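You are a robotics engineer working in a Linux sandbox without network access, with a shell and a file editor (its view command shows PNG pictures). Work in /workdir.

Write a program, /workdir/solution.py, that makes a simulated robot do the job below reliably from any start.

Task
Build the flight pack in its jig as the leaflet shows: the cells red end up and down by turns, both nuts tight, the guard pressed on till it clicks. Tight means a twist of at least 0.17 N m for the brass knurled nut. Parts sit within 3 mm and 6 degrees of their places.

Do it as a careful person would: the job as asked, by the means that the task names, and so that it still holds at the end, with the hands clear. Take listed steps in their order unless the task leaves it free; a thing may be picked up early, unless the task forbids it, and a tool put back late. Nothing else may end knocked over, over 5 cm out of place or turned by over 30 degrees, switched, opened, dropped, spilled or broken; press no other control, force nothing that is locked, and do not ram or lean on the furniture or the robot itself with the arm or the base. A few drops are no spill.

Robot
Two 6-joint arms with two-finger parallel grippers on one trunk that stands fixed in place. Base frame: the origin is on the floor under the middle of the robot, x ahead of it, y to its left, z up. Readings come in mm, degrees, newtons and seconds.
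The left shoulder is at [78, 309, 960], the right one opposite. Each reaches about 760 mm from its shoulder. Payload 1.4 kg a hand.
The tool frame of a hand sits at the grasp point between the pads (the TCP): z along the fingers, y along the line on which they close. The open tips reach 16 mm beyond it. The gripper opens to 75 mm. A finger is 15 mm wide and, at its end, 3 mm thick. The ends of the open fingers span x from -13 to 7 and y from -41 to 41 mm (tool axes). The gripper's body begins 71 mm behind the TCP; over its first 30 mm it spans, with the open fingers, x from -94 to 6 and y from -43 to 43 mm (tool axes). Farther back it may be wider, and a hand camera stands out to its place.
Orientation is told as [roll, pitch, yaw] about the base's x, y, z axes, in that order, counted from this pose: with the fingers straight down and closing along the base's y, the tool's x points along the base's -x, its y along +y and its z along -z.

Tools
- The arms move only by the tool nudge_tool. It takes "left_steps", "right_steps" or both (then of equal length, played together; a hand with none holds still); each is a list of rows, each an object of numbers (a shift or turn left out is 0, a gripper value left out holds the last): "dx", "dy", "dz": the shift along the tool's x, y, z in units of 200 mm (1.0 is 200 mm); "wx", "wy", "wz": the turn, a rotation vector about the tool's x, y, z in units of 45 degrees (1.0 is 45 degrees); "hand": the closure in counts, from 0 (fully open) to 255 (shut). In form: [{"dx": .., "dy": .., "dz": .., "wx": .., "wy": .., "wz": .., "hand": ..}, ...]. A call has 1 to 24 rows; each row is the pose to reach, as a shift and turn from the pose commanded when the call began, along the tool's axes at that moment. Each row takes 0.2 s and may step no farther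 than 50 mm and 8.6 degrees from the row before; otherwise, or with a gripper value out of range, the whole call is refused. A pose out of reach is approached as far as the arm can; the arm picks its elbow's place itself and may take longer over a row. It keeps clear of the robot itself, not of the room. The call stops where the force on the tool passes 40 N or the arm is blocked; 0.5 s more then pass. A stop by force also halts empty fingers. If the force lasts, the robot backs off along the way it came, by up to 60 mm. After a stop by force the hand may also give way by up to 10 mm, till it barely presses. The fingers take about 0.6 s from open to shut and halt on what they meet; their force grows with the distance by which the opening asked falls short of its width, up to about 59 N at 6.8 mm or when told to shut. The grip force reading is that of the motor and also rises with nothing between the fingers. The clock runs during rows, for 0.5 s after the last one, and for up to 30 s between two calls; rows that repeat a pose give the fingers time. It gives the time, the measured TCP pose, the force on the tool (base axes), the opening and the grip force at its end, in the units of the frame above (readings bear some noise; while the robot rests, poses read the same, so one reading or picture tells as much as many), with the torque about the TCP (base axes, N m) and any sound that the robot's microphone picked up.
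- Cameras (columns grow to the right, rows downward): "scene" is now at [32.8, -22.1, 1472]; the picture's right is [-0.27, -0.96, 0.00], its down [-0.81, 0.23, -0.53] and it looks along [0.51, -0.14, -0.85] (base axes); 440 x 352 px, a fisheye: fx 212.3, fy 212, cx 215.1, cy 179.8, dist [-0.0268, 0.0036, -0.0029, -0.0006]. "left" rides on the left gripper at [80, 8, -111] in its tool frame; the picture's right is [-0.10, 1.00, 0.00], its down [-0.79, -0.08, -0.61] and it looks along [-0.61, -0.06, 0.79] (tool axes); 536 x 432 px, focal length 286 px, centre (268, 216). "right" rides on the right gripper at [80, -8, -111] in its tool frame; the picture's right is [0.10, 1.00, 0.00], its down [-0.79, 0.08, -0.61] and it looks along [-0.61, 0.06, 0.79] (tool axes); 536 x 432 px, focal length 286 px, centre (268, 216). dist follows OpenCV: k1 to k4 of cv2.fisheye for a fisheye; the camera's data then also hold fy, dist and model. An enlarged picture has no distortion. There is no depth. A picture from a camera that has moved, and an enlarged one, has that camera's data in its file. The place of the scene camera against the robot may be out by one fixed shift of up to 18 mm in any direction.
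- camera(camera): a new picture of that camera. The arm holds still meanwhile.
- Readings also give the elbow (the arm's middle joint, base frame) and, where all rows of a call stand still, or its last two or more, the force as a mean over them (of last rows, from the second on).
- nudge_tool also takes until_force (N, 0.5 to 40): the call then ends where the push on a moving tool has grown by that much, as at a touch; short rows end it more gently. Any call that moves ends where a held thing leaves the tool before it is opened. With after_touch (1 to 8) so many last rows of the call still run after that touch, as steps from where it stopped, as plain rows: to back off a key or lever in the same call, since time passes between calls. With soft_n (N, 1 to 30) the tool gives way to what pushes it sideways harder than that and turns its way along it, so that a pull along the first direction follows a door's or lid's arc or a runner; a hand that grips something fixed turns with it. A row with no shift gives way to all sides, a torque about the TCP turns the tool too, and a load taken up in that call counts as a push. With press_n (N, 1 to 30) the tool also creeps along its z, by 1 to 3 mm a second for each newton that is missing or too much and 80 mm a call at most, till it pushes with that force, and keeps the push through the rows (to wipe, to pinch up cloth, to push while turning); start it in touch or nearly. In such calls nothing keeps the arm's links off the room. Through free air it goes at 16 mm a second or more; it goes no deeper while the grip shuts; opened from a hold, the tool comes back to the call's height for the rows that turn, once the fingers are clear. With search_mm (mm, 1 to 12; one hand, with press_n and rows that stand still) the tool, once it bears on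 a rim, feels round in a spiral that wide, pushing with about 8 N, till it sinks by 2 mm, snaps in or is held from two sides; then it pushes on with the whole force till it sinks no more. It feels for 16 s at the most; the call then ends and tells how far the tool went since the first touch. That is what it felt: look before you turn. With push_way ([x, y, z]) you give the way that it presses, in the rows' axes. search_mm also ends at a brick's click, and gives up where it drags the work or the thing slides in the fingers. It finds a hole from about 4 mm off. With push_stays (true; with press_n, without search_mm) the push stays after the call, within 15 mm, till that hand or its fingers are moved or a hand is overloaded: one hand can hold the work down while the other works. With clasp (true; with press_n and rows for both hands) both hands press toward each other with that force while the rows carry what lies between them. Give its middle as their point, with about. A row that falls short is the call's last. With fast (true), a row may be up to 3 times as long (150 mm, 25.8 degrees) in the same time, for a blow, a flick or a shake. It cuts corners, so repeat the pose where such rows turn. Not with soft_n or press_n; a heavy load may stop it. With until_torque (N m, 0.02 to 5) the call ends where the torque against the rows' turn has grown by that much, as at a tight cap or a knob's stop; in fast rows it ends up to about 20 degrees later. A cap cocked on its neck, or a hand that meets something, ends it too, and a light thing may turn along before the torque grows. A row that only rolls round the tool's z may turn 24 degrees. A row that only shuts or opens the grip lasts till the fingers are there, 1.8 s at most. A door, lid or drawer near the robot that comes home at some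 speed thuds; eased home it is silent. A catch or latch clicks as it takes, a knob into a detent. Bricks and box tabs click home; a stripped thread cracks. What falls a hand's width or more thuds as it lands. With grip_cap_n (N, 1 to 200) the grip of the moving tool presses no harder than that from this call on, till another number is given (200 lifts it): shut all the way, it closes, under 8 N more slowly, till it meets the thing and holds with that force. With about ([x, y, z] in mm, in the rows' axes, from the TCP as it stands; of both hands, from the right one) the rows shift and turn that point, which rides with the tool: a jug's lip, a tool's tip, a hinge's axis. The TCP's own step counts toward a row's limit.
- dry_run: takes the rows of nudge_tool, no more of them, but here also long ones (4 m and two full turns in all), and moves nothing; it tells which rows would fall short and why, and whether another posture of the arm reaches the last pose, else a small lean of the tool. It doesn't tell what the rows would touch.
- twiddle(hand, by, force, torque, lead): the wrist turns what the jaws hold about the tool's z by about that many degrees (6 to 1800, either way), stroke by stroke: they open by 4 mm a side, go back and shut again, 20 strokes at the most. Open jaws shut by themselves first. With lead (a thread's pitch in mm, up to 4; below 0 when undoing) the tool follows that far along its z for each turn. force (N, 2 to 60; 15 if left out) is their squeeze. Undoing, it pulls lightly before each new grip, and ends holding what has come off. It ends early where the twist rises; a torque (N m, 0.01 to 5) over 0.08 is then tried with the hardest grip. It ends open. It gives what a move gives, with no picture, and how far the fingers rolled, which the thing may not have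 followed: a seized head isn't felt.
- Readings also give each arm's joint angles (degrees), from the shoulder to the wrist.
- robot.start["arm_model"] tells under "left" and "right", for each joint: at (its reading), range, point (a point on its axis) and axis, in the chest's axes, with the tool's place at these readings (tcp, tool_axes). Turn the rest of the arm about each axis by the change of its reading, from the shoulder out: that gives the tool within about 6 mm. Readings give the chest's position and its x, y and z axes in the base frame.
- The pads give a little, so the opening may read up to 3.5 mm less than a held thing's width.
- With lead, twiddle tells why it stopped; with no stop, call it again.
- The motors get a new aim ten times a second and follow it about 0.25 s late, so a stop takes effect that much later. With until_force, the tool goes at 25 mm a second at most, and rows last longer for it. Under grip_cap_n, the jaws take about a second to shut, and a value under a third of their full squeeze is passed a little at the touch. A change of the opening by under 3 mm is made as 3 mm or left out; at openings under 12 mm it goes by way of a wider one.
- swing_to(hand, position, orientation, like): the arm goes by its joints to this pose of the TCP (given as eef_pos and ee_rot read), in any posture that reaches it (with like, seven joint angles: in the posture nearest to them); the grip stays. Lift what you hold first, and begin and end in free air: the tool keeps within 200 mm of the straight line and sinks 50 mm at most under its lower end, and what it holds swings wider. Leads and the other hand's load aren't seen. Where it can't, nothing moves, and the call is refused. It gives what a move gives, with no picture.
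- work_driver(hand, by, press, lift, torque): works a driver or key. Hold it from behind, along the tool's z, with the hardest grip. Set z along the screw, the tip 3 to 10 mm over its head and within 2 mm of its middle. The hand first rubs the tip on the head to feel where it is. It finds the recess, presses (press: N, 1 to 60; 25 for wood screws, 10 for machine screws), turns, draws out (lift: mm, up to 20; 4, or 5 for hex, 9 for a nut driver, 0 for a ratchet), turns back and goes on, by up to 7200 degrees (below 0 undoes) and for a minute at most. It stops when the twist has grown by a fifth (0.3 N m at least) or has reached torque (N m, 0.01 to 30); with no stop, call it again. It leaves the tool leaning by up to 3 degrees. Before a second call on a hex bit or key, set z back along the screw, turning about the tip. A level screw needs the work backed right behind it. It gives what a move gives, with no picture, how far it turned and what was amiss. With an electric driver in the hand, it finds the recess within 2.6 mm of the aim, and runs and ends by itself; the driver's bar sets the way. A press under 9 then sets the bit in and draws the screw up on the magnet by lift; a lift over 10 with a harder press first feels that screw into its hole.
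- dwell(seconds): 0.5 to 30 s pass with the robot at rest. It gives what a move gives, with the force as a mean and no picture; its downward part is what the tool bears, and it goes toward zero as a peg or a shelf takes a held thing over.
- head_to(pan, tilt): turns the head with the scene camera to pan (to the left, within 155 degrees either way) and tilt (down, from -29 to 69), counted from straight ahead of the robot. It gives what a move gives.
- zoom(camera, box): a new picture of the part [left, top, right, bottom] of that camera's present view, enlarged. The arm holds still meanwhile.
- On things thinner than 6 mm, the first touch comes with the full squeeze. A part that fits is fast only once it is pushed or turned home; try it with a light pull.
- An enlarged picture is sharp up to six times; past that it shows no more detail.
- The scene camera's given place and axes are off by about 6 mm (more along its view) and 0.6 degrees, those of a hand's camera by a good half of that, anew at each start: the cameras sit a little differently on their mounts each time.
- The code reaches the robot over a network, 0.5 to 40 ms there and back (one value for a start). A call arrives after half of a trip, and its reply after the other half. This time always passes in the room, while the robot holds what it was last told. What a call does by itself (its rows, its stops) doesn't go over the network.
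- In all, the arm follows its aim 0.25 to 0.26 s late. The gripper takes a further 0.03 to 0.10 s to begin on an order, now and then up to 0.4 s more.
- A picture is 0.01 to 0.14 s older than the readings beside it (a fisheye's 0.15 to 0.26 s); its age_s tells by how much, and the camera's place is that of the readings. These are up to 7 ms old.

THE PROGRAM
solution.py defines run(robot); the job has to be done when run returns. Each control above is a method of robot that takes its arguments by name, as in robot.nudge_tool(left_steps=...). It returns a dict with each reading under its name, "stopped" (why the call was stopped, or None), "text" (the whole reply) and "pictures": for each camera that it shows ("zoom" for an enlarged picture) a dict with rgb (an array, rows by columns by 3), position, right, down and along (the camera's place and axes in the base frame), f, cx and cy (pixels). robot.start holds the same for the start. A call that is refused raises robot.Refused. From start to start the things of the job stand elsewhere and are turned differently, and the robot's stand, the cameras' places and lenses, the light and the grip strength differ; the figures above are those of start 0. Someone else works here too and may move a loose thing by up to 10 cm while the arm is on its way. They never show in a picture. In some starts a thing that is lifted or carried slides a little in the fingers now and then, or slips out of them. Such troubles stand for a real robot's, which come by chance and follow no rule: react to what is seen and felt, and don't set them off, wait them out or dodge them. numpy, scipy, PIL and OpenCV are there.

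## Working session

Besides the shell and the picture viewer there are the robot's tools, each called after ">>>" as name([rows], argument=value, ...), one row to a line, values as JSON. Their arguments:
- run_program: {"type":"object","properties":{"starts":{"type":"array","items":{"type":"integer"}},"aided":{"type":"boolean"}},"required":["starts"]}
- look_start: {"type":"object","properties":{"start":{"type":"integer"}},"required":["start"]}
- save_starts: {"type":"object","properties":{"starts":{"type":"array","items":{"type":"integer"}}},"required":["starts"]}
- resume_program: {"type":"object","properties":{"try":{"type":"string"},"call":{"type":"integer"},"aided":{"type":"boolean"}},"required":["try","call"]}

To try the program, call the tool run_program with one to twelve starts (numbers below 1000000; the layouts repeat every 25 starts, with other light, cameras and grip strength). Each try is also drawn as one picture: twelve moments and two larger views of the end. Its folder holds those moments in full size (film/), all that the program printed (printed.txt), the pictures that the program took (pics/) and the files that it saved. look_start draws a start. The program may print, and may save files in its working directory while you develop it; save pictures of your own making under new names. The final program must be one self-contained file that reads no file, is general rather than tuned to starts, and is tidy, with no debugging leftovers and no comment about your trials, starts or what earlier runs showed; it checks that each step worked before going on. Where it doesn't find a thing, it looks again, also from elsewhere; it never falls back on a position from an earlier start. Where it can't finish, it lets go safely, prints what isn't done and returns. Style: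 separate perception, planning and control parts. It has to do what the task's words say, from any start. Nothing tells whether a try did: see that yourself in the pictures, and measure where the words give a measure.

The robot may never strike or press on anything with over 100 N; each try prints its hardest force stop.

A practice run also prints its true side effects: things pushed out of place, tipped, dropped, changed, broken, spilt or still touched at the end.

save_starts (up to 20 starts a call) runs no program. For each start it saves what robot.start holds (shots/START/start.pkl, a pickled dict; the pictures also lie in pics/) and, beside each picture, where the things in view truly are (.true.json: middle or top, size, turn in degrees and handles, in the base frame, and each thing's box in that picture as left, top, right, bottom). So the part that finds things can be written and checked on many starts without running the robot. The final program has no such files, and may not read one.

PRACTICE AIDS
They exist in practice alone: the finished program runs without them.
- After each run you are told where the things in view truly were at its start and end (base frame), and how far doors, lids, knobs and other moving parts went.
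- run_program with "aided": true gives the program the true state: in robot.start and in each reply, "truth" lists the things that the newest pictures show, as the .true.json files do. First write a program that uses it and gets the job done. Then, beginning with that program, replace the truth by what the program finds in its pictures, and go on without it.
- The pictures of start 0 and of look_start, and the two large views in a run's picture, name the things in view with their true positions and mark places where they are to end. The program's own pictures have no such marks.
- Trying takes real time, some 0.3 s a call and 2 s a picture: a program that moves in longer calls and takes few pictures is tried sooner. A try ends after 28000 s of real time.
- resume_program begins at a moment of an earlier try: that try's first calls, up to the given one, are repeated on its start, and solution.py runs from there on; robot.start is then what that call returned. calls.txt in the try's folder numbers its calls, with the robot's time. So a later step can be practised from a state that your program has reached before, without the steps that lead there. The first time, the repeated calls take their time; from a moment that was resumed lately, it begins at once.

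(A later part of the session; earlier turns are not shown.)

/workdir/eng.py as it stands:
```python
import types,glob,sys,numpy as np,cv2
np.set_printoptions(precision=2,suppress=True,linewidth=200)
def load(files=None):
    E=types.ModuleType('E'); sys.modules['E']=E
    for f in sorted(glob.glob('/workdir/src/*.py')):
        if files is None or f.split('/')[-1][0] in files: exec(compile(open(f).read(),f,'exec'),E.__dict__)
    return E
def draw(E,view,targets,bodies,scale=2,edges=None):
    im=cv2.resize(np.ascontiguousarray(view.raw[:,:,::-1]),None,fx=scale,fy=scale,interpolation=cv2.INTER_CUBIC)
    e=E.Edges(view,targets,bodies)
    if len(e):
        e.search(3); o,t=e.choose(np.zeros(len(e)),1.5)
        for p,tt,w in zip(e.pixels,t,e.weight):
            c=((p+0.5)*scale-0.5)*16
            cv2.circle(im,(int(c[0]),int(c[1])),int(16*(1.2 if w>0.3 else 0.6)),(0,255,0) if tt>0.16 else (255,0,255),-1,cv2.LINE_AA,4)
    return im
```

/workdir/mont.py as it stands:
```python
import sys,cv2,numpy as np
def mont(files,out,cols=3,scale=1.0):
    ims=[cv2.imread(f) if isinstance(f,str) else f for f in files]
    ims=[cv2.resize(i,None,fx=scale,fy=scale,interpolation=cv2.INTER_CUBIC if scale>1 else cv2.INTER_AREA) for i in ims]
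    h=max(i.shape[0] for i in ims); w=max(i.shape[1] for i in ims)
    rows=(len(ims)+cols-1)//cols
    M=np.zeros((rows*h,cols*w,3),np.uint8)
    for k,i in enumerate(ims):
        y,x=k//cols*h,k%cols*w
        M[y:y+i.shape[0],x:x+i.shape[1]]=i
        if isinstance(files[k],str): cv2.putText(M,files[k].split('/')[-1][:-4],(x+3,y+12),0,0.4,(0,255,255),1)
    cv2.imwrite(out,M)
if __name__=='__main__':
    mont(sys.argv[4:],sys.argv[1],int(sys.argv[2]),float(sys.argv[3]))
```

```bash
cd /workdir; sed -n 690,1200p solution.py
```

```text
class Fit:
    """Moves the free frames, within their spreads, till the bodies' edges lie on those in the views."""

    NOISE = 1.0

    def __init__(self, views, targets, bodies, free):
        self.views, self.targets, self.bodies = views, targets, bodies
        self.frames = list(free)
        self.prior = [frame.local if frame.home is None else frame.home for frame in self.frames]
        self.stiffness = np.diag(1 / np.concatenate([free[frame] for frame in self.frames]) ** 2)
        self.information = self.stiffness
        self.edges = []

    def move(self, step):
        for k, frame in enumerate(self.frames):
            frame.local = nudged(frame.local, step[6 * k:6 * k + 6])

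    def solve(self, jacobian, offset, weight):
        strain = np.concatenate([twist_between(p, f.local) for p, f in zip(self.prior, self.frames)])
        weighted = jacobian.T * (weight / self.NOISE ** 2)
        self.information = weighted @ jacobian + self.stiffness
        return np.linalg.solve(self.information, weighted @ offset - self.stiffness @ strain)

    def coarse(self, reach_mm, targets=None, views=None):
        """Brings the targets near their place in each view by a plain search in the picture."""
        rows, offsets = [], []
        for view in views or self.views:
            edges = Edges(view, targets or self.targets, self.bodies)
            if len(edges) > 12:
                scale = np.median(np.linalg.norm(edges.pull(), axis=1))
                rows.append(edges.jacobian(self.frames))
                offsets.append(edges.normals @ edges.best_shift(min(reach_mm * scale, 120)))
        if rows:
            offset = np.concatenate(offsets)
            self.move(self.solve(np.vstack(rows), offset, np.full(len(offset), 2 / len(offset))))
        return self

    def refine(self, *reaches):
        """One round of edge search for each reach in pixels."""
        for reach in reaches:
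            self.edges = [e for e in (Edges(view, self.targets, self.bodies) for view in self.views) if len(e)]
            if not self.edges:
                break
            for edges in self.edges:
                edges.search(reach)
            blocks = [edges.jacobian(self.frames) for edges in self.edges]
            jacobian, weight = np.vstack(blocks), np.concatenate([e.weight for e in self.edges])
            step = np.zeros(jacobian.shape[1])
            for width in np.geomspace(reach, max(0.9, reach / 6), 7):
                chosen = [e.choose(block @ step, width) for e, block in zip(self.edges, blocks)]
                offset, trust = (np.concatenate(c) for c in zip(*chosen))
                step = self.solve(jacobian, offset, weight * trust / max(1, width / 2) ** 2)
            for edges, block in zip(self.edges, blocks):
                edges.found, edges.trust = edges.choose(block @ step, 1.5)
                edges.miss = edges.found - block @ step
            self.move(step)
        return self

    def support(self, body, views=None):
        """The share of a body's visible edge that was found where the fit has it, and its point count."""
        found = total = 0.0
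        for edges in self.edges:
            if views is None or edges.view in views:
                mine = edges.owner == self.targets.index(body)
                found += edges.weight[mine] @ (edges.trust[mine] > 0.16)
                total += edges.weight[mine].sum()
        return found / max(total, 1e-6), total

    def covariance(self, frame):
        k = 6 * self.frames.index(frame)
        return np.linalg.inv(self.information)[k:k + 6, k:k + 6]


SORTED_MATERIALS = ('table', 'black', 'grey', 'wood', 'red', 'orange', 'green', 'yellow', 'blue', 'teal', 'brass')
LOOKALIKES = dict(brass=('wood', 'gold', 'copper', 'yellow', 'orange'), red=('orange',), blue=('grey',),
                  green=('teal',), teal=('green',), black=('grey',))


def image_grid(view, stride):
    columns, rows = (np.arange(0, size, stride) + (stride - 1) / 2 for size in view.size // stride * stride)
    return np.stack(np.meshgrid(columns, rows), -1)


class Map:
    """Where each material shows in some views, as seen from above; what known bodies explain is left out."""

    CELL = 2.0

    def __init__(self, views):
        self.views = views
        self.xy = np.stack(np.meshgrid(np.arange(280, 790, self.CELL), np.arange(-620, 620, self.CELL),
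                                       indexing='ij'), -1)
        palette = tone(np.array([COLOURS[name][0] for name in SORTED_MATERIALS], np.float32))
        self.chances, self.layers = [], {}
        for view in views:
            chance = likeness(tone(view.sample(image_grid(view, 2)))[:, :, None], palette) ** 2
            self.chances.append(chance / (chance.sum(-1, keepdims=True) + 0.003))

    def explain(self, bodies):
        self.layers = {}
        for view, chance in zip(self.views, self.chances):
            rays = view.rays(image_grid(view, 2)).reshape(-1, 3)
            _, material, _, _, owner = cast(bodies, view.camera.world[:3, 3], rays)
            material = np.where(owner >= 0, material, -1).reshape(chance.shape[:2])
            for k, name in enumerate(SORTED_MATERIALS):
                explained = np.isin(material, [MATERIALS.index(m) for m in (name, 'robot', *LOOKALIKES.get(name, ()))])
                chance[..., k] *= cv2.dilate(explained.astype(np.uint8), np.ones((3, 3))) == 0

    def brightness(self, points):
        light = np.full(points.shape[:2], np.nan)
        for view in self.views:
            pixels = view.project(points)
            light = np.where(view.inside(pixels, 0), tone(view.sample(pixels))[..., 0], light)
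        return light

    def front_edge(self, start):
        """The x at which the table's bright top ends, from a start on it toward the robot."""
        x, y = np.arange(-60, -300, -3.0), np.arange(-300, 301, 6.0)
        light = self.brightness(start + np.array(box_points(x, y, [0])).reshape(len(x), -1, 3))
        light = np.percentile(np.nan_to_num(light), 80, axis=1)
        return start[0] + x[np.argmax(np.r_[light[:-1] < np.median(light[:20]) - 0.2, True])]

    def dark_line(self, start, way, across, length, turns, slides):
        """The nearest marked dark line on the table from a start; it runs square to the way, give or take the turns."""
        along, lines = np.arange(-length / 2, length / 2, 6.0), []
        for turn, slide in itertools.product(turns, slides):
            axes = rot(UP * (way + turn))
            points = start + np.array(box_points(across, along + slide, [0])) @ axes.T
            light = self.brightness(points.reshape(len(across), -1, 3))
            dip = np.nan_to_num(np.clip(np.minimum(light[:-8], light[8:]) - light[4:-4], -0.05, 0.15)).mean(1)
            lines += [(d, a, pose(start + axes @ (a, slide, 0), axes)) for d, a in zip(dip, across[4:-4])]
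        strongest = max(line[0] for line in lines)
        nearest = min(a for d, a, _ in lines if d >= 0.6 * strongest)
        return max((line for line in lines if line[1] <= nearest + 8), key=lambda line: line[0])[2]

    def layer(self, name, height):
        if (name, height) not in self.layers:
            points = np.dstack([self.xy, np.full(self.xy.shape[:2], TABLE_Z + height)])
            out = np.zeros(self.xy.shape[:2], np.float32)
            for view, chance in zip(self.views, self.chances):
                pixels = view.project(points)
                plane = np.ascontiguousarray(chance[..., SORTED_MATERIALS.index(name)])
                out = np.maximum(out, view.sample((pixels - 0.5) / 2, plane) * view.inside(pixels, 0))
            self.layers[name, height] = out
        return self.layers[name, height]

    def stencils(self, shape, rest):
        """Weights for each material and height of a shape seen from above, with a margin that counts against it."""
        half = int(np.linalg.norm(apply(rest, shape.corners)[:, :2], axis=1).max() / self.CELL) + 5
        line = np.arange(-half, half + 1) * self.CELL
        spots = np.stack(np.meshgrid(line, line, [0.0], indexing='ij'), -1).reshape(-1, 3)
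        eye, back = UP * 5000, inverse(rest)
        depth, material, _, _ = shape.cast(apply(back, eye), unit(spots - eye) @ back[:3, :3].T + 1e-9)
        hit = np.isfinite(depth).reshape(len(line), -1)
        height = np.round((5000 - np.minimum(depth, 5000)) / 5).reshape(hit.shape) * 5
        masks = {}
        for name in SORTED_MATERIALS:
            mine = hit & (material.reshape(hit.shape) == MATERIALS.index(name))
            for z in np.unique(height[mine]):
                if (mine & (height == z)).sum() >= min(10, hit.sum() / 4):
                    masks[name, z] = (mine & (height == z)).astype(np.float32)
        if shape is SHAPES['cell'] and abs(rest[2, 2]) > 0.5:
            for name, z in (('teal', 8), ('teal', 26), ('teal', 44), ('red', 58)):
                masks[name, round(apply(rest, UP * z)[2])] = hit.astype(np.float32)
        total = sum(np.sqrt(mask.sum()) for mask in masks.values())
        out = {key: mask / np.sqrt(mask.sum()) / total for key, mask in masks.items()}
        main = max(masks, key=lambda key: masks[key].sum())
        margin = (cv2.dilate(masks[main], np.ones((7, 7))) > 0) & (cv2.dilate(masks[main], np.ones((3, 3))) == 0)
        margin &= ~hit | (material.reshape(hit.shape) != MATERIALS.index(main[0]))
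        out[main] = out[main] - 0.6 * margin / max(margin.sum(), 1)
        return out

    def candidates(self, shape, rest, yaws, count):
        """The likeliest places of a shape that rests in that way, with their scores."""
        stencils = self.stencils(shape, rest)
        best, best_yaw = np.full(self.xy.shape[:2], -1.0), np.zeros(self.xy.shape[:2])
        for yaw in yaws:
            score = 0
            for key, stencil in stencils.items():
                middle = (len(stencil) - 1) / 2
                turn = cv2.getRotationMatrix2D((middle, middle), yaw / DEG, 1)
                turned = cv2.warpAffine(stencil.astype(np.float32), turn, stencil.shape)
                score = score + cv2.filter2D(self.layer(*key), -1, turned, borderType=cv2.BORDER_CONSTANT)
            best_yaw[score > best] = yaw
            best = np.maximum(best, score)
        found = []
        for _ in range(count):
            at = np.unravel_index(best.argmax(), best.shape)
            if best[at] < 0.08:
                break
            found.append((best[at], flat_pose(*self.xy[at], TABLE_Z, best_yaw[at]) @ rest))
            best[np.linalg.norm(self.xy - self.xy[at], axis=-1) < 14] = -1
        return found


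def agreement(body, views, bodies):
    """How well the colours inside a body's outline match it, from 0 to 1; each material has a say."""
    match, materials = [], []
    for view in views:
        corners = view.project(body.outline)
        low, high = np.maximum(corners.min(0), 0), np.minimum(corners.max(0), view.size - 1)
        if (high - low).min() > 3:
            stride = max(1.0, np.sqrt(np.prod(high - low) / 5000))
            grid = np.stack(np.meshgrid(*(np.arange(a, b, stride) for a, b in zip(low, high))), -1)
            _, material, _, level, owner = cast(bodies, view.camera.world[:3, 3], view.rays(grid).reshape(-1, 3))
            expected = PALETTE[material, 1 - level]
            mine = owner == bodies.index(body)
            match.append(likeness(tone(view.sample(grid)).reshape(-1, 3), tone(expected))[mine])
            materials.append(material[mine])
    if not sum(map(len, match)):
        return 0.0
    match, materials = np.concatenate(match), np.concatenate(materials)
    return float(np.average(match, weights=np.bincount(materials)[materials] ** -0.5))


FLAT = spread((6, 6, 0.01), (0.01, 0.01, 6))
PROPPED = spread((6, 6, 0.5), (3, 4, 6))
GUIDED = spread((0.5, 0.5, 3), 3)


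class Trouble(Exception):
    """A step did not work out as planned."""


class Surprise(Trouble):
    """A closer look has changed what was known, so the step needs a new plan."""


def fisheye_pixels(picture, directions):
    """Where directions in a fisheye camera's axes show in its picture."""
    across = np.hypot(directions[:, 0], directions[:, 1])
    angle = np.arctan2(across, directions[:, 2])
    radius = angle * (1 + sum(k * angle ** (2 * i + 2) for i, k in enumerate(picture['dist'])))
    flat = directions[:, :2] * (radius / np.maximum(across, 1e-9))[:, None]
    return flat * (picture['f'], picture['fy']) + (picture['cx'], picture['cy'])


def zoom_box(pixels, size, least):
    """A box of the picture's proportions round some pixels, at least that wide and inside the picture."""
    size = np.asarray(size, float)
    low, high = np.clip(pixels.min(0), 0, size), np.clip(pixels.max(0), 0, size)
    half = size / 2 * min(1, max(((high - low) / size).max(), least / size[0]))
    middle = np.clip((low + high) / 2, half, size - half)
    return [int(v) for v in np.r_[middle - half, middle + half]]


def support_plane(under, half):
    """Slopes and height of the lowest plane over some points and over the table, for a foot of these half sizes."""
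    if not len(under):
        return np.zeros(3)
    under = np.vstack([under, box_points((-half[0], half[0]), (-half[1], half[1]), [0])])
    steepest = 0.4 if half[0] > 30 else 0.1
    return linprog([0, 0, 1], -np.c_[under[:, :2], np.ones(len(under))], -under[:, 2],
                   bounds=[(-steepest, steepest), (-0.1, 0.1), (0, None)]).x


def perches(body, eye, others):
    """The poses along a line of sight in which a body rests on other things; the last is that on the bare table."""
    axes, size = levelled(body.world[:3, :3]), body.shape.high - body.shape.low
    along = axes[:, np.argmax(size * (np.abs(axes[2]) < 0.5))]
    turn = rot(UP * np.arctan2(along[1], along[0]))
    half = np.abs(turn.T @ axes) @ size / 2
    points = np.vstack([np.zeros((0, 3))] + [other.skin for other in others])
    ray = (body.centre - eye) / (body.centre - eye)[2]

    def placed(height, slopes=(0, 0)):
        tipped = turn @ rot(np.arctan([slopes[1], -slopes[0], 0])) @ turn.T @ axes
        return pose(eye + ray * (TABLE_Z + height + half[2] - eye[2]) - tipped @ body.shape.centre, tipped)

    found = []
    for height in np.arange(99, 2, -3.0) if others else []:
        under = (points - apply(placed(height), body.shape.centre) * (1, 1, 0) - UP * TABLE_Z) @ turn
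        *slopes, level = support_plane(under[(np.abs(under[:, :2]) < half[:2] - 1).all(1)], half)
        if abs(level - height) < 1.8:
            found.append(placed(level, slopes))
    return found + [placed(0)]


def variants(body):
    """Poses that could be taken for a body's own from afar."""
    if body.name in ('nut', 'guard'):
        turns = [rot(UP * yaw) @ resting(body.name, rest)[:3, :3]
                 for rest in RESTS[body.name] for yaw in distinct_yaws(body.name, rest, 30)]
    else:
        flip = rot((np.pi, 0, 0) if body.name == 'cell' else (0, 0, np.pi))
        turns = [body.world[:3, :3], body.world[:3, :3] @ flip]
    return [pose(body.centre - axes @ body.shape.centre, axes) for axes in turns]


def looks_alike(body, place):
    """Whether a pose is turned much like a body's own, as far as its shape can tell."""
    turn = inverse(body.world) @ place
    period = 2 * np.pi / (SYMMETRY[body.name] or 360)
    return tilt_of(turn) < 25 * DEG and abs(wrap(yaw_of(turn), period)) < 25 * DEG


def grounded(body):
    """The pose of a body that has sunk straight down and lies flat on the table."""
    return perches(body, body.centre + UP * 500, [])[-1]


def is_propped(body, height=1.0):
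    return body.centre[2] > apply(grounded(body), body.shape.centre)[2] + height


class Scene:
    """What is known of the things on the table, and the head camera that looks at them."""

    LIKELY, SURE = 0.25, 0.5

    def __init__(self, robot):
        self.robot = robot
        self.bodies, self.walls, self.leaflet, self.front = [], [], None, None
        self.lens = self.head = self.camera = self.jig = self.rack = None
        self.stale = False

    def named(self, name):
        return [body for body in self.bodies if body.name == name]

    def loose(self, name=None):
        return [body for body in self.bodies
                if body.parent is None and body.name in STOCK and name in (None, body.name)]

    def lacks(self, name):
        return len(self.named(name)) < STOCK[name]

    def is_on_table(self, place):
        return not self.walls or (place[0, 3] > self.front - 10
                                  and all((inverse(wall) @ place)[0, 3] < 10 for wall in self.walls))

    def base_for(self, slot):
        """The frame that a slot is given in; the shell's place in the jig stands in for the shell till it is there."""
        if slot is SHELL_SLOT:
            return self.jig
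        seated = [shell for shell in self.named('shell') if shell.parent is self.jig]
        return seated[0] if seated else Frame(SHELL_SLOT.local, self.jig)

    def aim_head(self, pan, tilt):
        self.robot.head_to(pan=pan, tilt=tilt)
        self.robot.dwell(seconds=1)
        self.lens = self.robot.camera(camera='scene')['pictures']['scene']
        given = camera_pose(self.lens)
        self.head = Frame(pose(given[:3, 3]))
        self.camera = Frame(pose(axes=given[:3, :3]), self.head)

    def view(self, points, least=74):
        """An enlarged picture from the head that holds these points."""
        pixels = fisheye_pixels(self.lens, apply(inverse(self.camera.world), points))
        box = zoom_box(pixels, self.lens['rgb'].shape[1::-1], least)
        return View(self.robot.zoom(camera='scene', box=box)['pictures']['zoom'], self.camera)

    def close_view(self, body):
        return self.view(np.vstack([body.outline + shift for shift in box_points((-15, 15), (-15, 15), [0])]))

    def overview(self):
        """A map from enlarged pictures of the whole table."""
        return Map([self.view(np.array(box_points((340, 740), (y - 170, y + 170), [TABLE_Z])))
                    for y in (-330, 0, 330)])

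    def settle(self, body, views, freedom, hiding=()):
        """Fits one body to the views and tells how well it is borne out, from 0 to 1."""
        bodies, parent = [*(b for b in self.bodies if b is not body), *hiding, body], body.parent
        stand = Frame(pose(body.centre, rot(UP * yaw_of(body.world))))
        body.attach(stand)
        fit = Fit(views, [body], bodies, {stand: freedom}).coarse(14).refine(8, 5, 3, 2)
        body.attach(parent)
        share, count = fit.support(body)
        return share * min(1, count / 20) * agreement(body, views, bodies)

    def runs_into_fixture(self, body):
        """Whether a body would share its room with the jig, the rack, the stand or the pack."""
        fixed = [other for other in self.bodies if other.name not in STOCK or other.parent is not None]
        return any(body.shape.clearance(apply(inverse(body.world), other.skin)) < -4 for other in fixed)

    def best_of(self, name, places, views, hiding=(), guided=False):
        """The body of that kind that the views bear out best near one of the places, and how well."""
        best, free = (0.0, None), name in STOCK and not guided
        for place in places:
            body = Body(name, SHAPES[name], place)
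            seeing = [view for view in views if view.inside(view.project(body.centre), 0)] or views
            for body.local in perches(body, seeing[0].camera.world[:3, 3], self.bodies) if free else [place]:
                propped = free and (is_propped(body) or name == 'board')
                quality = self.settle(body, views, GUIDED if guided else PROPPED if propped else FLAT, hiding)
                quality *= 0.88 if propped else 1
                quality *= 0.4 if free and self.runs_into_fixture(body) else 1
                quality *= 1 if body.world[2, 2] > 0.7 or name == 'cell' else 0.92
                if quality > best[0]:
                    best = (quality, Body(name, body.shape, body.local))
        return best

    def review(self, part, views, hiding):
        """Turns a part another way round if close views bear that out much better."""
        self.bodies.remove(part)
        own = self.best_of(part.name, [part.world], views, hiding)[0]
        places = [place for place in variants(part) if not looks_alike(part, place)]
        quality, rival = self.best_of(part.name, places, views, hiding)
        self.bodies.append(part)
        if quality > max(1.35 * own, 0.15) and not looks_alike(part, rival.local):
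            part.local = rival.local
            raise Surprise(f'the {part.name} lies another way round than it seemed')

    def rough_finds(self, name, chart, hiding=()):
        """Bodies of that kind that a map suggests, with how well they are borne out."""
        found = []
        for rest in RESTS.get(name, [UPRIGHT])[:2 if name in ('nut', 'guard') else 3]:
            yaws = distinct_yaws(name, rest, 5 if SHAPES[name].high[0] > 30 else 12)
            candidates = chart.candidates(SHAPES[name], resting(name, rest), yaws, 3)
            found += [self.best_of(name, [place], chart.views, hiding)
                      for score, place in candidates if score > 0.7 * candidates[0][0] and self.is_on_table(place)]
            if name == 'shell' and any(quality > self.SURE for quality, _ in found):
                break
        return sorted((find for find in found if find[0] > 0.08), key=lambda find: -find[0])

    def find(self, name, chart, hints=(), hiding=()):
        """Adds the best supported new part of that kind, if any; the head looks closely at each likely place."""
        best = (self.LIKELY, None)
        for place in hints:
            views = [self.close_view(Body(name, SHAPES[name], place))]
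            best = max(best, self.best_of(name, [place], views, guided=True), key=lambda find: find[0])
        tried = []
        for _, body in self.rough_finds(name, chart, hiding) if best[0] < self.SURE else []:
            if len(tried) < 3 and all(np.linalg.norm(body.centre - centre) > 8 for centre in tried):
                tried.append(body.centre)
                views = chart.views if hiding else [self.close_view(body)]
                best = max(best, self.best_of(name, variants(body), views, hiding), key=lambda find: find[0])
                if best[0] > self.SURE:
                    break
        if best[1] is not None:
            self.bodies.append(best[1])
            chart.explain([best[1]])
        return best[1]

    def fill_rack(self, views):
        """A cell for each hole of the rack that shows one, the right way up."""
        cells = [Body('cell', SHAPES['cell'], self.rack.world @ pose((x, y, 4))) for x, y in RACK_HOLES]
        self.bodies += cells
        scores = {}
        for cell in cells:
            options = [cell.local @ resting('cell', rest) for rest in (UPRIGHT, OVER)]
            both = []
            for cell.local in options:
                both.append(agreement(cell, views, self.bodies))
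            cell.local, scores[cell] = options[int(np.argmax(both))], max(both)
            if scores[cell] < 0.3:
                self.bodies.remove(cell)
        while len(self.named('cell')) > STOCK['cell']:
            self.bodies.remove(min(self.loose('cell'), key=scores.get))

    def take_stock(self, chart, slot=None):
        """Finds all loose parts anew, also in the slot at hand; one that the head cannot see keeps its place."""
        before = self.loose()
        self.bodies = [body for body in self.bodies if body not in before]
        self.fill_rack(chart.views)
        chart.explain(self.bodies)
        for name in STOCK:
            hints = []
            if slot is not None and slot.name == name:
                place = self.base_for(slot).world @ slot.local
                hints = [shifted(place, UP * height) for height in (0, slot.entry / 2, slot.entry)]
            while self.lacks(name) and self.find(name, chart, hints):
                hints = []
        for body in before:
            if self.lacks(body.name) and self.is_hidden(body) and (slot is None or slot.name != body.name):
                self.bodies.append(body)
        for board in self.loose('board'):
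            others = [body for body in self.bodies if body is not board]
            places = perches(board, self.camera.world[:3, 3], others)
            if board.local[2, 3] < TABLE_Z + 30:
                board.local = next(place for place in places if place[2, 3] < TABLE_Z + 30)
        self.stale = False

    def is_hidden(self, body):
        eye = self.camera.world[:3, 3]
        rays = body.skin - eye
        return np.mean(cast(self.bodies, eye, unit(rays))[0] < np.linalg.norm(rays, axis=1) - 5) > 0.5

    def survey(self, pan, tilt):
        """Finds the fixtures, the parts and the edges of the room, and corrects the head camera's height and tilt."""
        self.aim_head(pan, tilt)
        self.bodies, chart = [], self.overview()
        for name in ('jig', 'rack', 'stand'):
            found = [body for quality, body in self.rough_finds(name, chart)[:1] if quality > self.LIKELY]
            self.bodies += found
            chart.explain(found)
        if not (self.named('jig') and self.named('rack')):
            raise Trouble('the jig or the rack was not found')
        self.jig, self.rack = self.bodies[:2]
        self.take_stock(chart)
        self.adjust(chart.views)
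        self.find_room(chart)

    def adjust(self, views):
        free = {self.head: spread((0.01, 0.01, 12), (0.6, 0.6, 0.01))}
        for body in self.bodies:
            if body.name == 'cell' and body.lies_on(self.rack):
                body.attach(self.rack)
            else:
                free[body] = lying_spread((PROPPED if is_propped(body) else FLAT) * (3, 3, 1, 1, 1, 1), body.world)
        Fit(views, self.bodies, self.bodies, free).refine(5, 3, 2, 2)
        for cell in self.named('cell'):
            cell.attach(None)

    def find_room(self, chart):
        """The walls of the corner and the leaflet show as dark lines where they meet the table."""
        jig = self.jig.world[:3, 3]
        self.walls = [chart.dark_line(jig, way * DEG, np.arange(280, 500, 2.5), 260, [0], [way * 6.5])
                      for way in (-45, 45)]
        foot = chart.dark_line(jig, 0, np.arange(90, 240, 2.0), 430, np.arange(-6, 6.1) * DEG, np.arange(-40, 41, 10))
        self.leaflet = Body('leaflet', SHAPES['leaflet'], foot @ flat_pose(0, 0, 0, -90 * DEG))
        self.front = chart.front_edge(jig)
```

```bash
cd /workdir; sed -n 120,340p solution.py; cat harness.py stub.py build.py; cat runs/055_start98/pics/1520_zoom.json
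```

```text
def lying_spread(freedom, t):
    """A spread given for an upright body, along the axes of one that may lie on its side."""
    return np.sqrt(freedom.reshape(2, 3) ** 2 @ levelled(t[:3, :3]) ** 2).ravel()


class Frame:
    """A pose that may ride on another frame; its home is where it is known to belong there."""

    def __init__(self, local, parent=None):
        self.local, self.parent, self.home = local, parent, None

    @property
    def world(self):
        return self.local if self.parent is None else self.parent.world @ self.local

    def chain(self):
        return [self] + (self.parent.chain() if self.parent else [])

    def attach(self, parent):
        world = self.world
        self.parent, self.home = parent, None
        self.local = world if parent is None else inverse(parent.world) @ world


class Prism:
    """An upright box (half sizes hx, hy, corner radius r) or cylinder (radius r alone)."""

    def __init__(self, material, z0, z1, x=0.0, y=0.0, hx=None, hy=None, r=0.0, rims='tb', sides=True):
        self.material, self.z0, self.z1, self.x, self.y, self.r = material, z0, z1, x, y, r
        self.round = hx is None
        self.hx, self.hy = (r, r) if self.round else (hx, hy)
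        self.rims, self.sides = rims, sides

    def outline(self, step):
        """Points and tangents along the outline, without the rounded corners of a box."""
        if self.round:
            count = max(12, int(round(2 * np.pi * self.r / step / 4)) * 4)
            a = (np.arange(count) + 0.5) * 2 * np.pi / count
            return self.r * np.c_[np.cos(a), np.sin(a)] + (self.x, self.y), np.c_[-np.sin(a), np.cos(a)]
        points, tangents = [], []
        for axis, half, other in ((0, self.hx, self.hy), (1, self.hy, self.hx)):
            along = stations(self.r - half, half - self.r, step)
            for side in (-other, other):
                p = np.c_[along, np.full(len(along), side)]
                points.append(p if axis == 0 else p[:, ::-1])
                tangents.append(np.tile(np.eye(2)[axis], (len(along), 1)))
        return np.vstack(points) + (self.x, self.y), np.vstack(tangents)

    def skin(self, step):
        """Points spread over the surface."""
        x, y, z = (np.linspace(low, high, int((high - low) / step) + 2)
                   for low, high in ((-self.hx, self.hx), (-self.hy, self.hy), (self.z0, self.z1)))
        if self.round:
            rim, face = self.outline(step)[0], np.array(box_points(x, y))
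            face = face[np.hypot(*face.T) < self.r]
        else:
            rim = np.array(box_points(x, y[[0, -1]]) + box_points(x[[0, -1]], y)) + (self.x, self.y)
            face = np.array(box_points(x[1:-1], y[1:-1])).reshape(-1, 2)
        rings = [(rim, height) for height in z] + [(face + (self.x, self.y), height) for height in z[[0, -1]]]
        return np.vstack([np.c_[xy, np.full(len(xy), height)] for xy, height in rings])

    def uprights(self):
        """Centres of the upright roundings, whose silhouettes depend on the view."""
        if self.round:
            return [(self.x, self.y, 0, 0)]
        return [(self.x + i * (self.hx - self.r), self.y + j * (self.hy - self.r), i, j)
                for i in (-1, 1) for j in (-1, 1)]


def box_points(*spans):
    return list(itertools.product(*spans))


def stations(low, high, step):
    """Evenly spread positions between two ends; short stretches get them closer together."""
    length = high - low
    if length < 0.8:
        return np.zeros(0)
    count = int(round(max(length / (2 * step), min(length / step * 1.4, 8), 1)))
    return low + length * (np.arange(count) + 0.5) / count


def prism_table(prisms):
    return np.array([[p.x, p.y, p.hx, p.hy, p.z0, p.z1, p.round] for p in prisms], float).reshape(-1, 7)


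def slab(origin, inverse_dir, low, high):
    a, b = (low - origin) * inverse_dir, (high - origin) * inverse_dir
    return np.minimum(a, b), np.maximum(a, b)


def prism_spans(table, origin, dirs):
    """Where rays enter and leave each prism, and through which face (0 x, 1 y, 2 end)."""
    x, y, hx, hy, z0, z1, is_round = table.T
    dx, dy, dz = dirs.T[:, :, None]
    x_in, x_out = slab(origin[0], 1 / dx, x - hx, x + hx)
    y_in, y_out = slab(origin[1], 1 / dy, y - hy, y + hy)
    k = is_round > 0
    if k.any():
        ox, oy = origin[0] - x[k], origin[1] - y[k]
        a, b = dx * dx + dy * dy, dx * ox + dy * oy
        disc = b * b - a * (ox * ox + oy * oy - hx[k] ** 2)
        root = np.where(disc > 0, np.sqrt(np.abs(disc)), -1.0)
        x_in[:, k], x_out[:, k] = (-b - root) / a, (-b + root) / a
        y_in[:, k], y_out[:, k] = -np.inf, np.inf
    z_in, z_out = slab(origin[2], 1 / dz, z0, z1)
    t_in = np.maximum(np.maximum(x_in, y_in), z_in)
    t_out = np.minimum(np.minimum(x_out, y_out), z_out)
    return t_in, t_out, 2 * (t_in == z_in) + (t_in == y_in), 2 * (t_out == z_out) + (t_out == y_out)


class Shape:
    """Solid prisms; the holes pierce the first of them, the marks are painted on."""

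    def __init__(self, solids, holes=(), marks=(), step=2.5):
        self.solids, self.holes, self.marks = list(solids), list(holes), list(marks)
        drawn = self.solids + self.marks
        self.table, self.hole_table = prism_table(drawn), prism_table(self.holes)
        self.materials = np.array([MATERIALS.index(p.material) for p in drawn])
        t = self.table
        self.low = np.r_[(t[:, :2] - t[:, 2:4]).min(0), t[:, 4].min()]
        self.high = np.r_[(t[:, :2] + t[:, 2:4]).max(0), t[:, 5].max()]
        self.corners = np.array(box_points(*zip(self.low, self.high)))
        points, tangents, self.upright = [], [], []
        for p in drawn + self.holes:
            xy, tangent = p.outline(step)
            for z in [z for z, rim in ((p.z1, 't'), (p.z0, 'b')) if rim in p.rims]:
                points.append(np.c_[xy, np.full(len(xy), z)])
                tangents.append(np.c_[tangent, np.zeros(len(xy))])
            if p.sides:
                self.upright += [(*u, p.r, z) for u in p.uprights() for z in stations(p.z0, p.z1, step)]
        self.points, self.tangents = np.vstack(points), np.vstack(tangents)
        self.upright = np.array(self.upright).reshape(-1, 6)
        self.skin = np.vstack([p.skin(max(step, 4.0)) for p in self.solids])
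        self.centre = (self.low + self.high) / 2

    def edges(self, eye):
        """Points and tangents of the edges for an eye at that place; the last item tells which count."""
        x, y, i, j, r, z = np.tile(self.upright, (2, 1)).T
        side = np.repeat([1, -1], len(self.upright))
        dx, dy = eye[0] - x, eye[1] - y
        a = np.arctan2(dy, dx) + side * np.arccos(np.clip(r / np.maximum(np.hypot(dx, dy), 1e-6), 0, 1))
        outer = (np.cos(a) * i >= 0) & (np.sin(a) * j >= 0)
        points = np.vstack([self.points, np.c_[x + r * np.cos(a), y + r * np.sin(a), z]])
        tangents = np.vstack([self.tangents, np.tile(UP, (len(x), 1))])
        return points, tangents, np.r_[np.ones(len(self.points), bool), outer]

    def clearance(self, points, most=np.inf):
        """The least distance of some points from the solids; below zero inside them."""
        for p in self.solids:
            out = np.abs(points - (p.x, p.y, (p.z0 + p.z1) / 2)) - (p.hx, p.hy, (p.z1 - p.z0) / 2)
            if p.round:
                out = np.c_[np.hypot(points[:, 0] - p.x, points[:, 1] - p.y) - p.r, out[:, 2]]
            most = (np.linalg.norm(np.maximum(out, 0), axis=1) + np.minimum(out.max(1), 0)).min(initial=most)
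        return most

    def cast(self, origin, dirs):
        """Distance, material, face number and flatness of the first surface along each ray."""
        t_in, t_out, face, _ = prism_spans(self.table, origin, dirs)
        rows = np.arange(len(dirs))
        if self.holes:
            h_in, h_out, _, h_face = prism_spans(self.hole_table, origin, dirs)
            inside = (h_in <= t_in[:, :1] + 0.01) & (t_in[:, :1] < h_out)
            which, through = inside.argmax(1), inside.any(1)
            t_in[:, 0] = np.where(through, h_out[rows, which], t_in[:, 0])
            face[:, 0] = np.where(through, h_face[rows, which] + 4, face[:, 0])
        t_in[(t_in >= t_out - 0.005) | (t_in < 0)] = np.inf
        first = t_in.argmin(1)
        face = face[rows, first]
        return t_in[rows, first], self.materials[first], first * 8 + face, face % 4 >= 2


class Hull:
    """A convex piece of the gripper; its edges are those of its silhouette."""

    def __init__(self, points, step=1.5):
        self.corners = np.array(points, float)
        hull = ConvexHull(self.corners)
        self.planes = np.unique(hull.equations.round(5), axis=0)
        self.low, self.high = self.corners.min(0), self.corners.max(0)
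        rows = []
        for i, j in itertools.combinations(range(len(points)), 2):
            faces = [k for k, face in enumerate(hull.simplices) if i in face and j in face]
            if len(faces) == 2:
                a, b = self.corners[[i, j]]
                rows += [np.r_[a + unit(b - a) * s, unit(b - a), hull.equations[faces].ravel()]
                         for s in stations(0, np.linalg.norm(b - a), step)]
        self.points, self.tangents, self.face_a, self.face_b = np.split(np.array(rows), [3, 6, 10], axis=1)

    def edges(self, eye):
        return self.points, self.tangents, (self.face_a @ np.r_[eye, 1]) * (self.face_b @ np.r_[eye, 1]) < 0

    def cast(self, origin, dirs):
        slope = dirs @ self.planes[:, :3].T
        t = -(self.planes[:, :3] @ origin + self.planes[:, 3]) / np.where(slope == 0, 1e-12, slope)
        t_in = np.where(slope < 0, t, -np.inf).max(1)
        t_out = np.where(slope >= 0, t, np.inf).min(1)
        zeros = np.zeros(len(dirs), int)
        return np.where((t_in < t_out) & (t_in > 0), t_in, np.inf), zeros + MATERIALS.index('robot'), zeros, zeros > 0


class Body(Frame):
    def __init__(self, name, shape, local, parent=None):
        super().__init__(local, parent)
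        self.name, self.shape = name, shape

    @property
    def centre(self):
        return apply(self.world, self.shape.centre)

    @property
    def outline(self):
        return apply(self.world, self.shape.corners)

    @property
    def skin(self):
        return apply(self.world, self.shape.skin)

    def lies_on(self, other):
        planes = ConvexHull(other.outline[:, :2], qhull_options='QJ').equations
        over = self.skin[(self.skin[:, :2] @ planes[:, :2].T + planes[:, 2]).max(1) < 0]
import sys,time,pickle,copyreg,io,zlib,traceback,numpy as np,cv2
sys.path.insert(0,'/workdir')
import eng
from mont import mont
T0=time.time(); E=eng.load(); D=np.repeat([1,E.DEG],3)
np.set_printoptions(precision=1,suppress=True,linewidth=250,floatmode='fixed',sign='-')
LOG=None
def log(*a):
    global LOG
    if LOG is None: LOG=open('trace.txt','w')
    print(*[' '.join(str(x).split()).replace('[ ','[') for x in a],file=LOG,flush=True)
NM=dict(cell='lithium cell',shell='cell shell',spacer='orange spacer frame',board='green contact board',cover='blue pack cover',nut='brass knurled nut',guard='red connector guard',jig='jig')
class Robot:
    def __init__(s,robot,base=0): s.r=robot; s.n=base; s.start=robot.start; s.Refused=robot.Refused; s.last=robot.start; s.truth=robot.start.get('truth'); s.keep=None; s.t=robot.start.get('time_s',0); s.hist=[]
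    def __getattr__(s,n):
        def f(**k):
            r=getattr(s.r,n)(**k); s.n+=1; s.t=r.get('time_s',s.t)
            if r.get('stopped') or 'heard' in r.get('text',''): log('!!',s.n,n,str(r.get('stopped'))[:110],[l for l in r['text'].split('\n') if 'heard' in l],r.get('left_width'),r.get('right_width'))
            if r.get('truth'): s.truth=r['truth']
            if n not in('camera','zoom'):
                with open('moves.pkl','ab') as f: pickle.dump((s.n,n,k,{a:b for a,b in r.items() if a not in('pictures','truth')},s.__dict__.pop('note',None)),f)
            if s.keep is not None: s.keep.append(r)
            return r
        return f
class P(pickle.Pickler):
    def persistent_id(s,o):
        if isinstance(o,Robot): return ('robot',)
        for k,v in E.SHAPES.items():
            if o is v: return ('shape',k)
        for k,v in enumerate(E.SLOTS):
            if o is v: return ('slot',k)
class U(pickle.Unpickler):
    def persistent_load(s,p): return s.robot if p[0]=='robot' else E.SHAPES[p[1]] if p[0]=='shape' else E.SLOTS[p[1]]
def dumps(obj):
    f=io.BytesIO(); P(f).dump(obj); return f.getvalue()
def loads(b,robot):
    u=U(io.BytesIO(b)); u.robot=robot; return u.load()
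def save(robot,obj): open(f'ck_{robot.n:04d}.pkl','wb').write(zlib.compress(dumps(obj),1))
def load(path,robot): return loads(zlib.decompress(open(path,'rb').read()),robot)
def show(fit,name,scale=1):
    ims=[eng.draw(E,v,fit.targets,fit.bodies,scale) for v in fit.views]; mont(ims,name+'.jpg',len(ims))
def tw(a,b): return E.displacement(a,b)/D
class Replay:
    Refused=KeyError
    def __init__(s,replies): s.replies=list(replies)
    def __getattr__(s,n): return lambda **k: s.replies.pop(0)
def reload(path):
    blob,replies,truth=pickle.loads(zlib.decompress(open(path,'rb').read()))
    return loads(blob,Replay(replies))+(truth,)
def brief(b): return '%s%s y%d t%d'%(b.name,b.centre.round().astype(int).tolist(),E.yaw_of(b.world)/E.DEG,E.tilt_of(b.world)/E.DEG)
def true_of(robot,b):
    c=[t for t in robot.truth or [] if t['name']==NM.get(b.name)]
    if not c: return ''
    t=min(c,key=lambda t:np.linalg.norm(t['centre']-b.centre)); return 'T%s y%d t%d'%([int(v) for v in t['centre']],t['yaw'],t['tilt'])
def desc(t):
    f=lambda T,o:'(l%d y%d rm%d op%d)'%(np.degrees(np.arcsin(-T[2,0])),np.degrees(np.arctan2(-T[0,1],T[1,1])),np.degrees(t.arm.kin.solve(T)[1]),o)
    if isinstance(t,E.Pull): return 'PULL %s %.1f %s %s ang %d'%(t.arm.side[0],t.cost,f(t.tools()[0],0),t.contact,round(t.angle/E.DEG))
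    return '%s %s %.1f %s %s x%d'%('->' if t.slot else 'VIA %s'%(t.place[:2,3].round(),),t.arm.side[0],t.cost,f(t.source.place@t.hold,t.take_opening-t.width),f(t.place@t.hold,t.leave_opening-t.width),E.apply(t.hold,E.TIP)[0])
def trace(robot,pics=True):
    note_commands(robot)
    def wrap(cls,name,after=None,dump=None,before=None):
        old=getattr(cls,name)
        def f(self,*a,**k):
            n=robot.n; ctx=before(self,*a,**k) if before else None
            if dump: blob=dumps((self,a,k)); outer=robot.keep; robot.keep=[]
            r=err=None
            try: r=old(self,*a,**k)
            except Exception as e: err=e; raise
            finally:
                if dump:
                    if err or dump(self,r,*a,**k): open('%s%04d.pkl'%(name[:4],robot.n),'wb').write(zlib.compress(pickle.dumps((blob,robot.keep,robot.truth)),1))
                    robot.keep=None if outer is None else outer+robot.keep
                if err: log(f'{name} [{n}-{robot.n}] RAISED',repr(err)[:100])
            if after: log(f'{name} [{n}-{robot.n} t{robot.t:.0f}]',*(after(self,r,ctx,*a,**k) if before else after(self,r,*a,**k)))
            return r
        setattr(cls,name,f)
    def obs(self,fit,ctx,arm,part,*a,**k):
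        if pics: show(fit,'o%04d'%robot.n)
        marks=[(*fit.support(b),b.name) for b in fit.targets[1:]]; marks=[m for m in marks if m[1]>40]
        return (part.name,'sup %.2f/%d'%fit.support(part),'tool',tw(ctx[0],arm.tool.world),'part',E.twist_between(ctx[1],part.local)/D,'worst %.2f/%d %s'%min(marks) if marks else '')
    wrap(E.Tracker,'observe',obs,lambda self,fit,arm,part,*a,**k:fit.support(part)[0]<0.5,lambda self,arm,part,*a,**k:(arm.tool.world,part.local))
    tot=lambda fit:'%.2f/%d'%(lambda s:(s[0]@s[1]/s[1].sum(),s[1].sum()))(np.array([fit.support(b) for b in fit.targets]).T)
    wrap(E.Tracker,'place_camera',lambda self,fit,ctx,arm:(tot(fit),E.twist_between(ctx,arm.camera.local)/D),before=lambda self,arm:arm.camera.local)
    wrap(E.Tracker,'place_hand',lambda self,fit,arm:(tot(fit),tw(arm.read,arm.tool.world)),lambda *a:False)
    wrap(E.Tracker,'locate',lambda self,r,arm,part:(brief(part),true_of(robot,part)))
    wrap(E.Scene,'take_stock',lambda self,r,*a:(len(self.bodies),[brief(b) for b in self.loose() if b.name!='cell' or not b.lies_on(self.rack)],'\nTRUTH',[(t['name'].split()[-1],[int(v) for v in t['centre']],int(t['yaw']),int(t['tilt'])) for t in robot.truth or []]))
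    wrap(E.Job,'regroup',None,None)
    old_stock=E.Scene.take_stock
    sm=lambda self,r,arm,seat,*a,**k:(r if r is not None else '',seat.miss(seat.part.world)/D,'F',np.array(arm.reading('contact_force')))
    for n in('bring','swing','lower','engage','slide_home','press_till_click'): wrap(E.Hands,n,sm)
    wrap(E.Hands,'align',lambda self,r,arm,seat,*a,**k:(seat.landing(arm)[0],'h %.1f'%(seat.height-seat.entry)))
    wrap(E.Hands,'grasp',lambda self,r,plan:(plan.part.name,'w',plan.arm.opening,'miss',E.twist_between(plan.hold,E.inverse(plan.part.local))/D))
    for n in('rock','put_down','pull','back_off','look_round'): wrap(E.Hands,n,lambda *a:())
    wrap(E.Hands,'wind',lambda self,r,st,effort,watch:('%d/%d'%(r[0]/E.DEG,min(st.span,effort.span)/E.DEG),type(r[1]).__name__,'h %.2f'%(st.nut.home[2,3]-E.COVER_TOP),'back',tw(st.tool(0),st.arm.tool.world)[:3],true_of(robot,st.nut)))
    wrap(E.Hands,'screw',lambda self,r,nut,*a,**k:('%d'%(r/E.DEG),'h %.2f'%(nut.home[2,3]-E.COVER_TOP)))
    wrap(E.Planner,'next_move',lambda self,r,slot:(brief(r.part),desc(r),'real %d'%(time.time()-T0)))
    old_fill,old_regroup=E.Job.fill,E.Job.regroup
    def fill(self,slot): save(robot,self); log('== fill',slot.name,E.SLOTS.index(slot),'ck',robot.n); return old_fill(self,slot)
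    E.Job.fill=fill
    old_over=E.Scene.overview
    def stock(self,chart,slot=None):
        blob=dumps((self,chart.views,slot)); outer=robot.keep; robot.keep=[]
        try: return old_stock(self,chart,slot)
        finally: open('stock%04d.pkl'%robot.n,'wb').write(zlib.compress(pickle.dumps((blob,robot.keep,robot.truth)),1)); robot.keep=outer
    E.Scene.take_stock=stock
class Abort(BaseException): pass
def inject(drops):
    """Opens the fingers part way along chosen carries: drops = {name: [fraction or None for each carry]}."""
    old_travel,old_nudge=E.Arm.travel,E.Arm.nudge; left=[None]
    def travel(self,route,opening=None):
        todo=drops.get(self.held.name) if self.held is not None else None
        f=todo.pop(0) if todo else None
        left[0]=None if f is None else int(f*(E.row_marks(np.array([self.q,*route]))[-1]+4))
        try: return old_travel(self,route,opening)
        finally: left[0]=None
    def nudge(self,rows,**k):
        if left[0] is not None:
            if left[0]<len(rows):
                n=left[0]; left[0]=None; rows=[dict(r) for r in rows[:n+2]]
                for r in rows[n:]: r['hand']=E.closure(self.opening+14)
                old_nudge(self,rows,**k); self.grip(0); self.command,self.adrift=self.read,True
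                log('## DROP',self.held.name,'from',self.held.centre); raise E.Slip('dropped on purpose')
            left[0]-=len(rows)
        return old_nudge(self,rows,**k)
    E.Arm.travel,E.Arm.nudge=travel,nudge
def start_number(robot):
    import glob
    for p in glob.glob('/workdir/shots/*/start.pkl'):
        s=pickle.load(open(p,'rb'))
        if np.abs(np.array(s['left_eef_pos'])-robot.start['left_eef_pos']).max()<3 and np.abs(np.array(s['right_eef_pos'])-robot.start['right_eef_pos']).max()<3: return int(p.split('/')[-2])
def go(robot,ck=None,stop_at=None,pics=True,troubles=5,real=4500,drops=None):
    """Runs the job, or the rest of it from a checkpoint, with a trace."""
    base=int(ck[-8:-4]) if ck else 0
    robot=Robot(robot,base); trace(robot,pics)
    if drops: inject(drops)
    J=load(ck,robot) if ck else E.Job(robot)
    if ck: J.prepare=lambda:None
    old=E.Job.insist
    def insist(self,slot,step):
        if slot is stop_at: raise E.Trouble('end of the test')
        if ck and slot in self.filled and step.__name__=='fill': return self.filled[slot]
        return old(self,slot,step)
    E.Job.insist=insist
    seen=[]
    def say(*a):
        print(*a); log('## PRINT',*a); seen.append(a)
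        if len(seen)>troubles and not fin: raise Abort
    fin=[]; E.print=say
    old_nudge=E.Arm.nudge
    def nudge(self,rows,**k):
        if time.time()-T0>real and not fin: raise Abort
        return old_nudge(self,rows,**k)
    E.Arm.nudge=nudge
    if ck: del J.prepare; E.Job.prepare=lambda self:None
    try:
        try: J.build()
        except (E.Trouble,robot.Refused) as t: print('Stopped:',t)
        except Abort: print('aborted'); save(robot,J); return
        fin.append(1); J.finish()
    except Exception: log(traceback.format_exc()); raise
    robot.camera(camera='scene'); log('end',robot.n,robot.t,'real',time.time()-T0); print('calls',robot.n,'t',robot.t,'real %d'%(time.time()-T0))

def moves(path):
    out=[]
    with open(path,'rb') as f:
        try:
            while 1: out.append(pickle.load(f))
        except EOFError: return out
def note_commands(robot):
    old=E.Arm.nudge
    def nudge(self,rows,**k):
        robot.note=(self.side,self.command,self.lags.copy()); return old(self,rows,**k)
    E.Arm.nudge=nudge
_trace=trace
def trace(robot,pics=True):
    _trace(robot,pics)
    old_review,old_best=E.Scene.review,E.Scene.best_of
    def review(self,part,views,hiding):
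        res=[]
        def bo(s,*a,**k):
            r=old_best(s,*a,**k); res.append('%.2f t%d'%(r[0],E.tilt_of(r[1].world)/E.DEG) if r[1] else '-'); return r
        E.Scene.best_of=bo
        if part.name in('nut','guard'): open('revi%04d.pkl'%robot.n,'wb').write(zlib.compress(dumps((self,part,views,hiding)),1))
        try: return old_review(self,part,views,hiding)
        finally: E.Scene.best_of=old_best; log('review',robot.n,brief(part),res,true_of(robot,part))
    E.Scene.review=review
import sys; sys.path.insert(0,'/workdir')
from harness import *
def run(robot): go(robot,troubles=8,real=4600)
import glob
parts=[open(f).read().strip('\n') for f in sorted(glob.glob('/workdir/src/*.py'))]
open('/workdir/final.py','w').write('\n\n\n'.join(parts)+'\n')
{"position": [327.7, 397.1, 830.9], "right": [0.1003, 0.9928, 0.0652], "down": [0.2748, -0.0907, 0.9572], "along": [0.9563, -0.0781, -0.282], "f": 1145.0, "cx": 264.0, "cy": 528.0, "age_s": 0.09}
```

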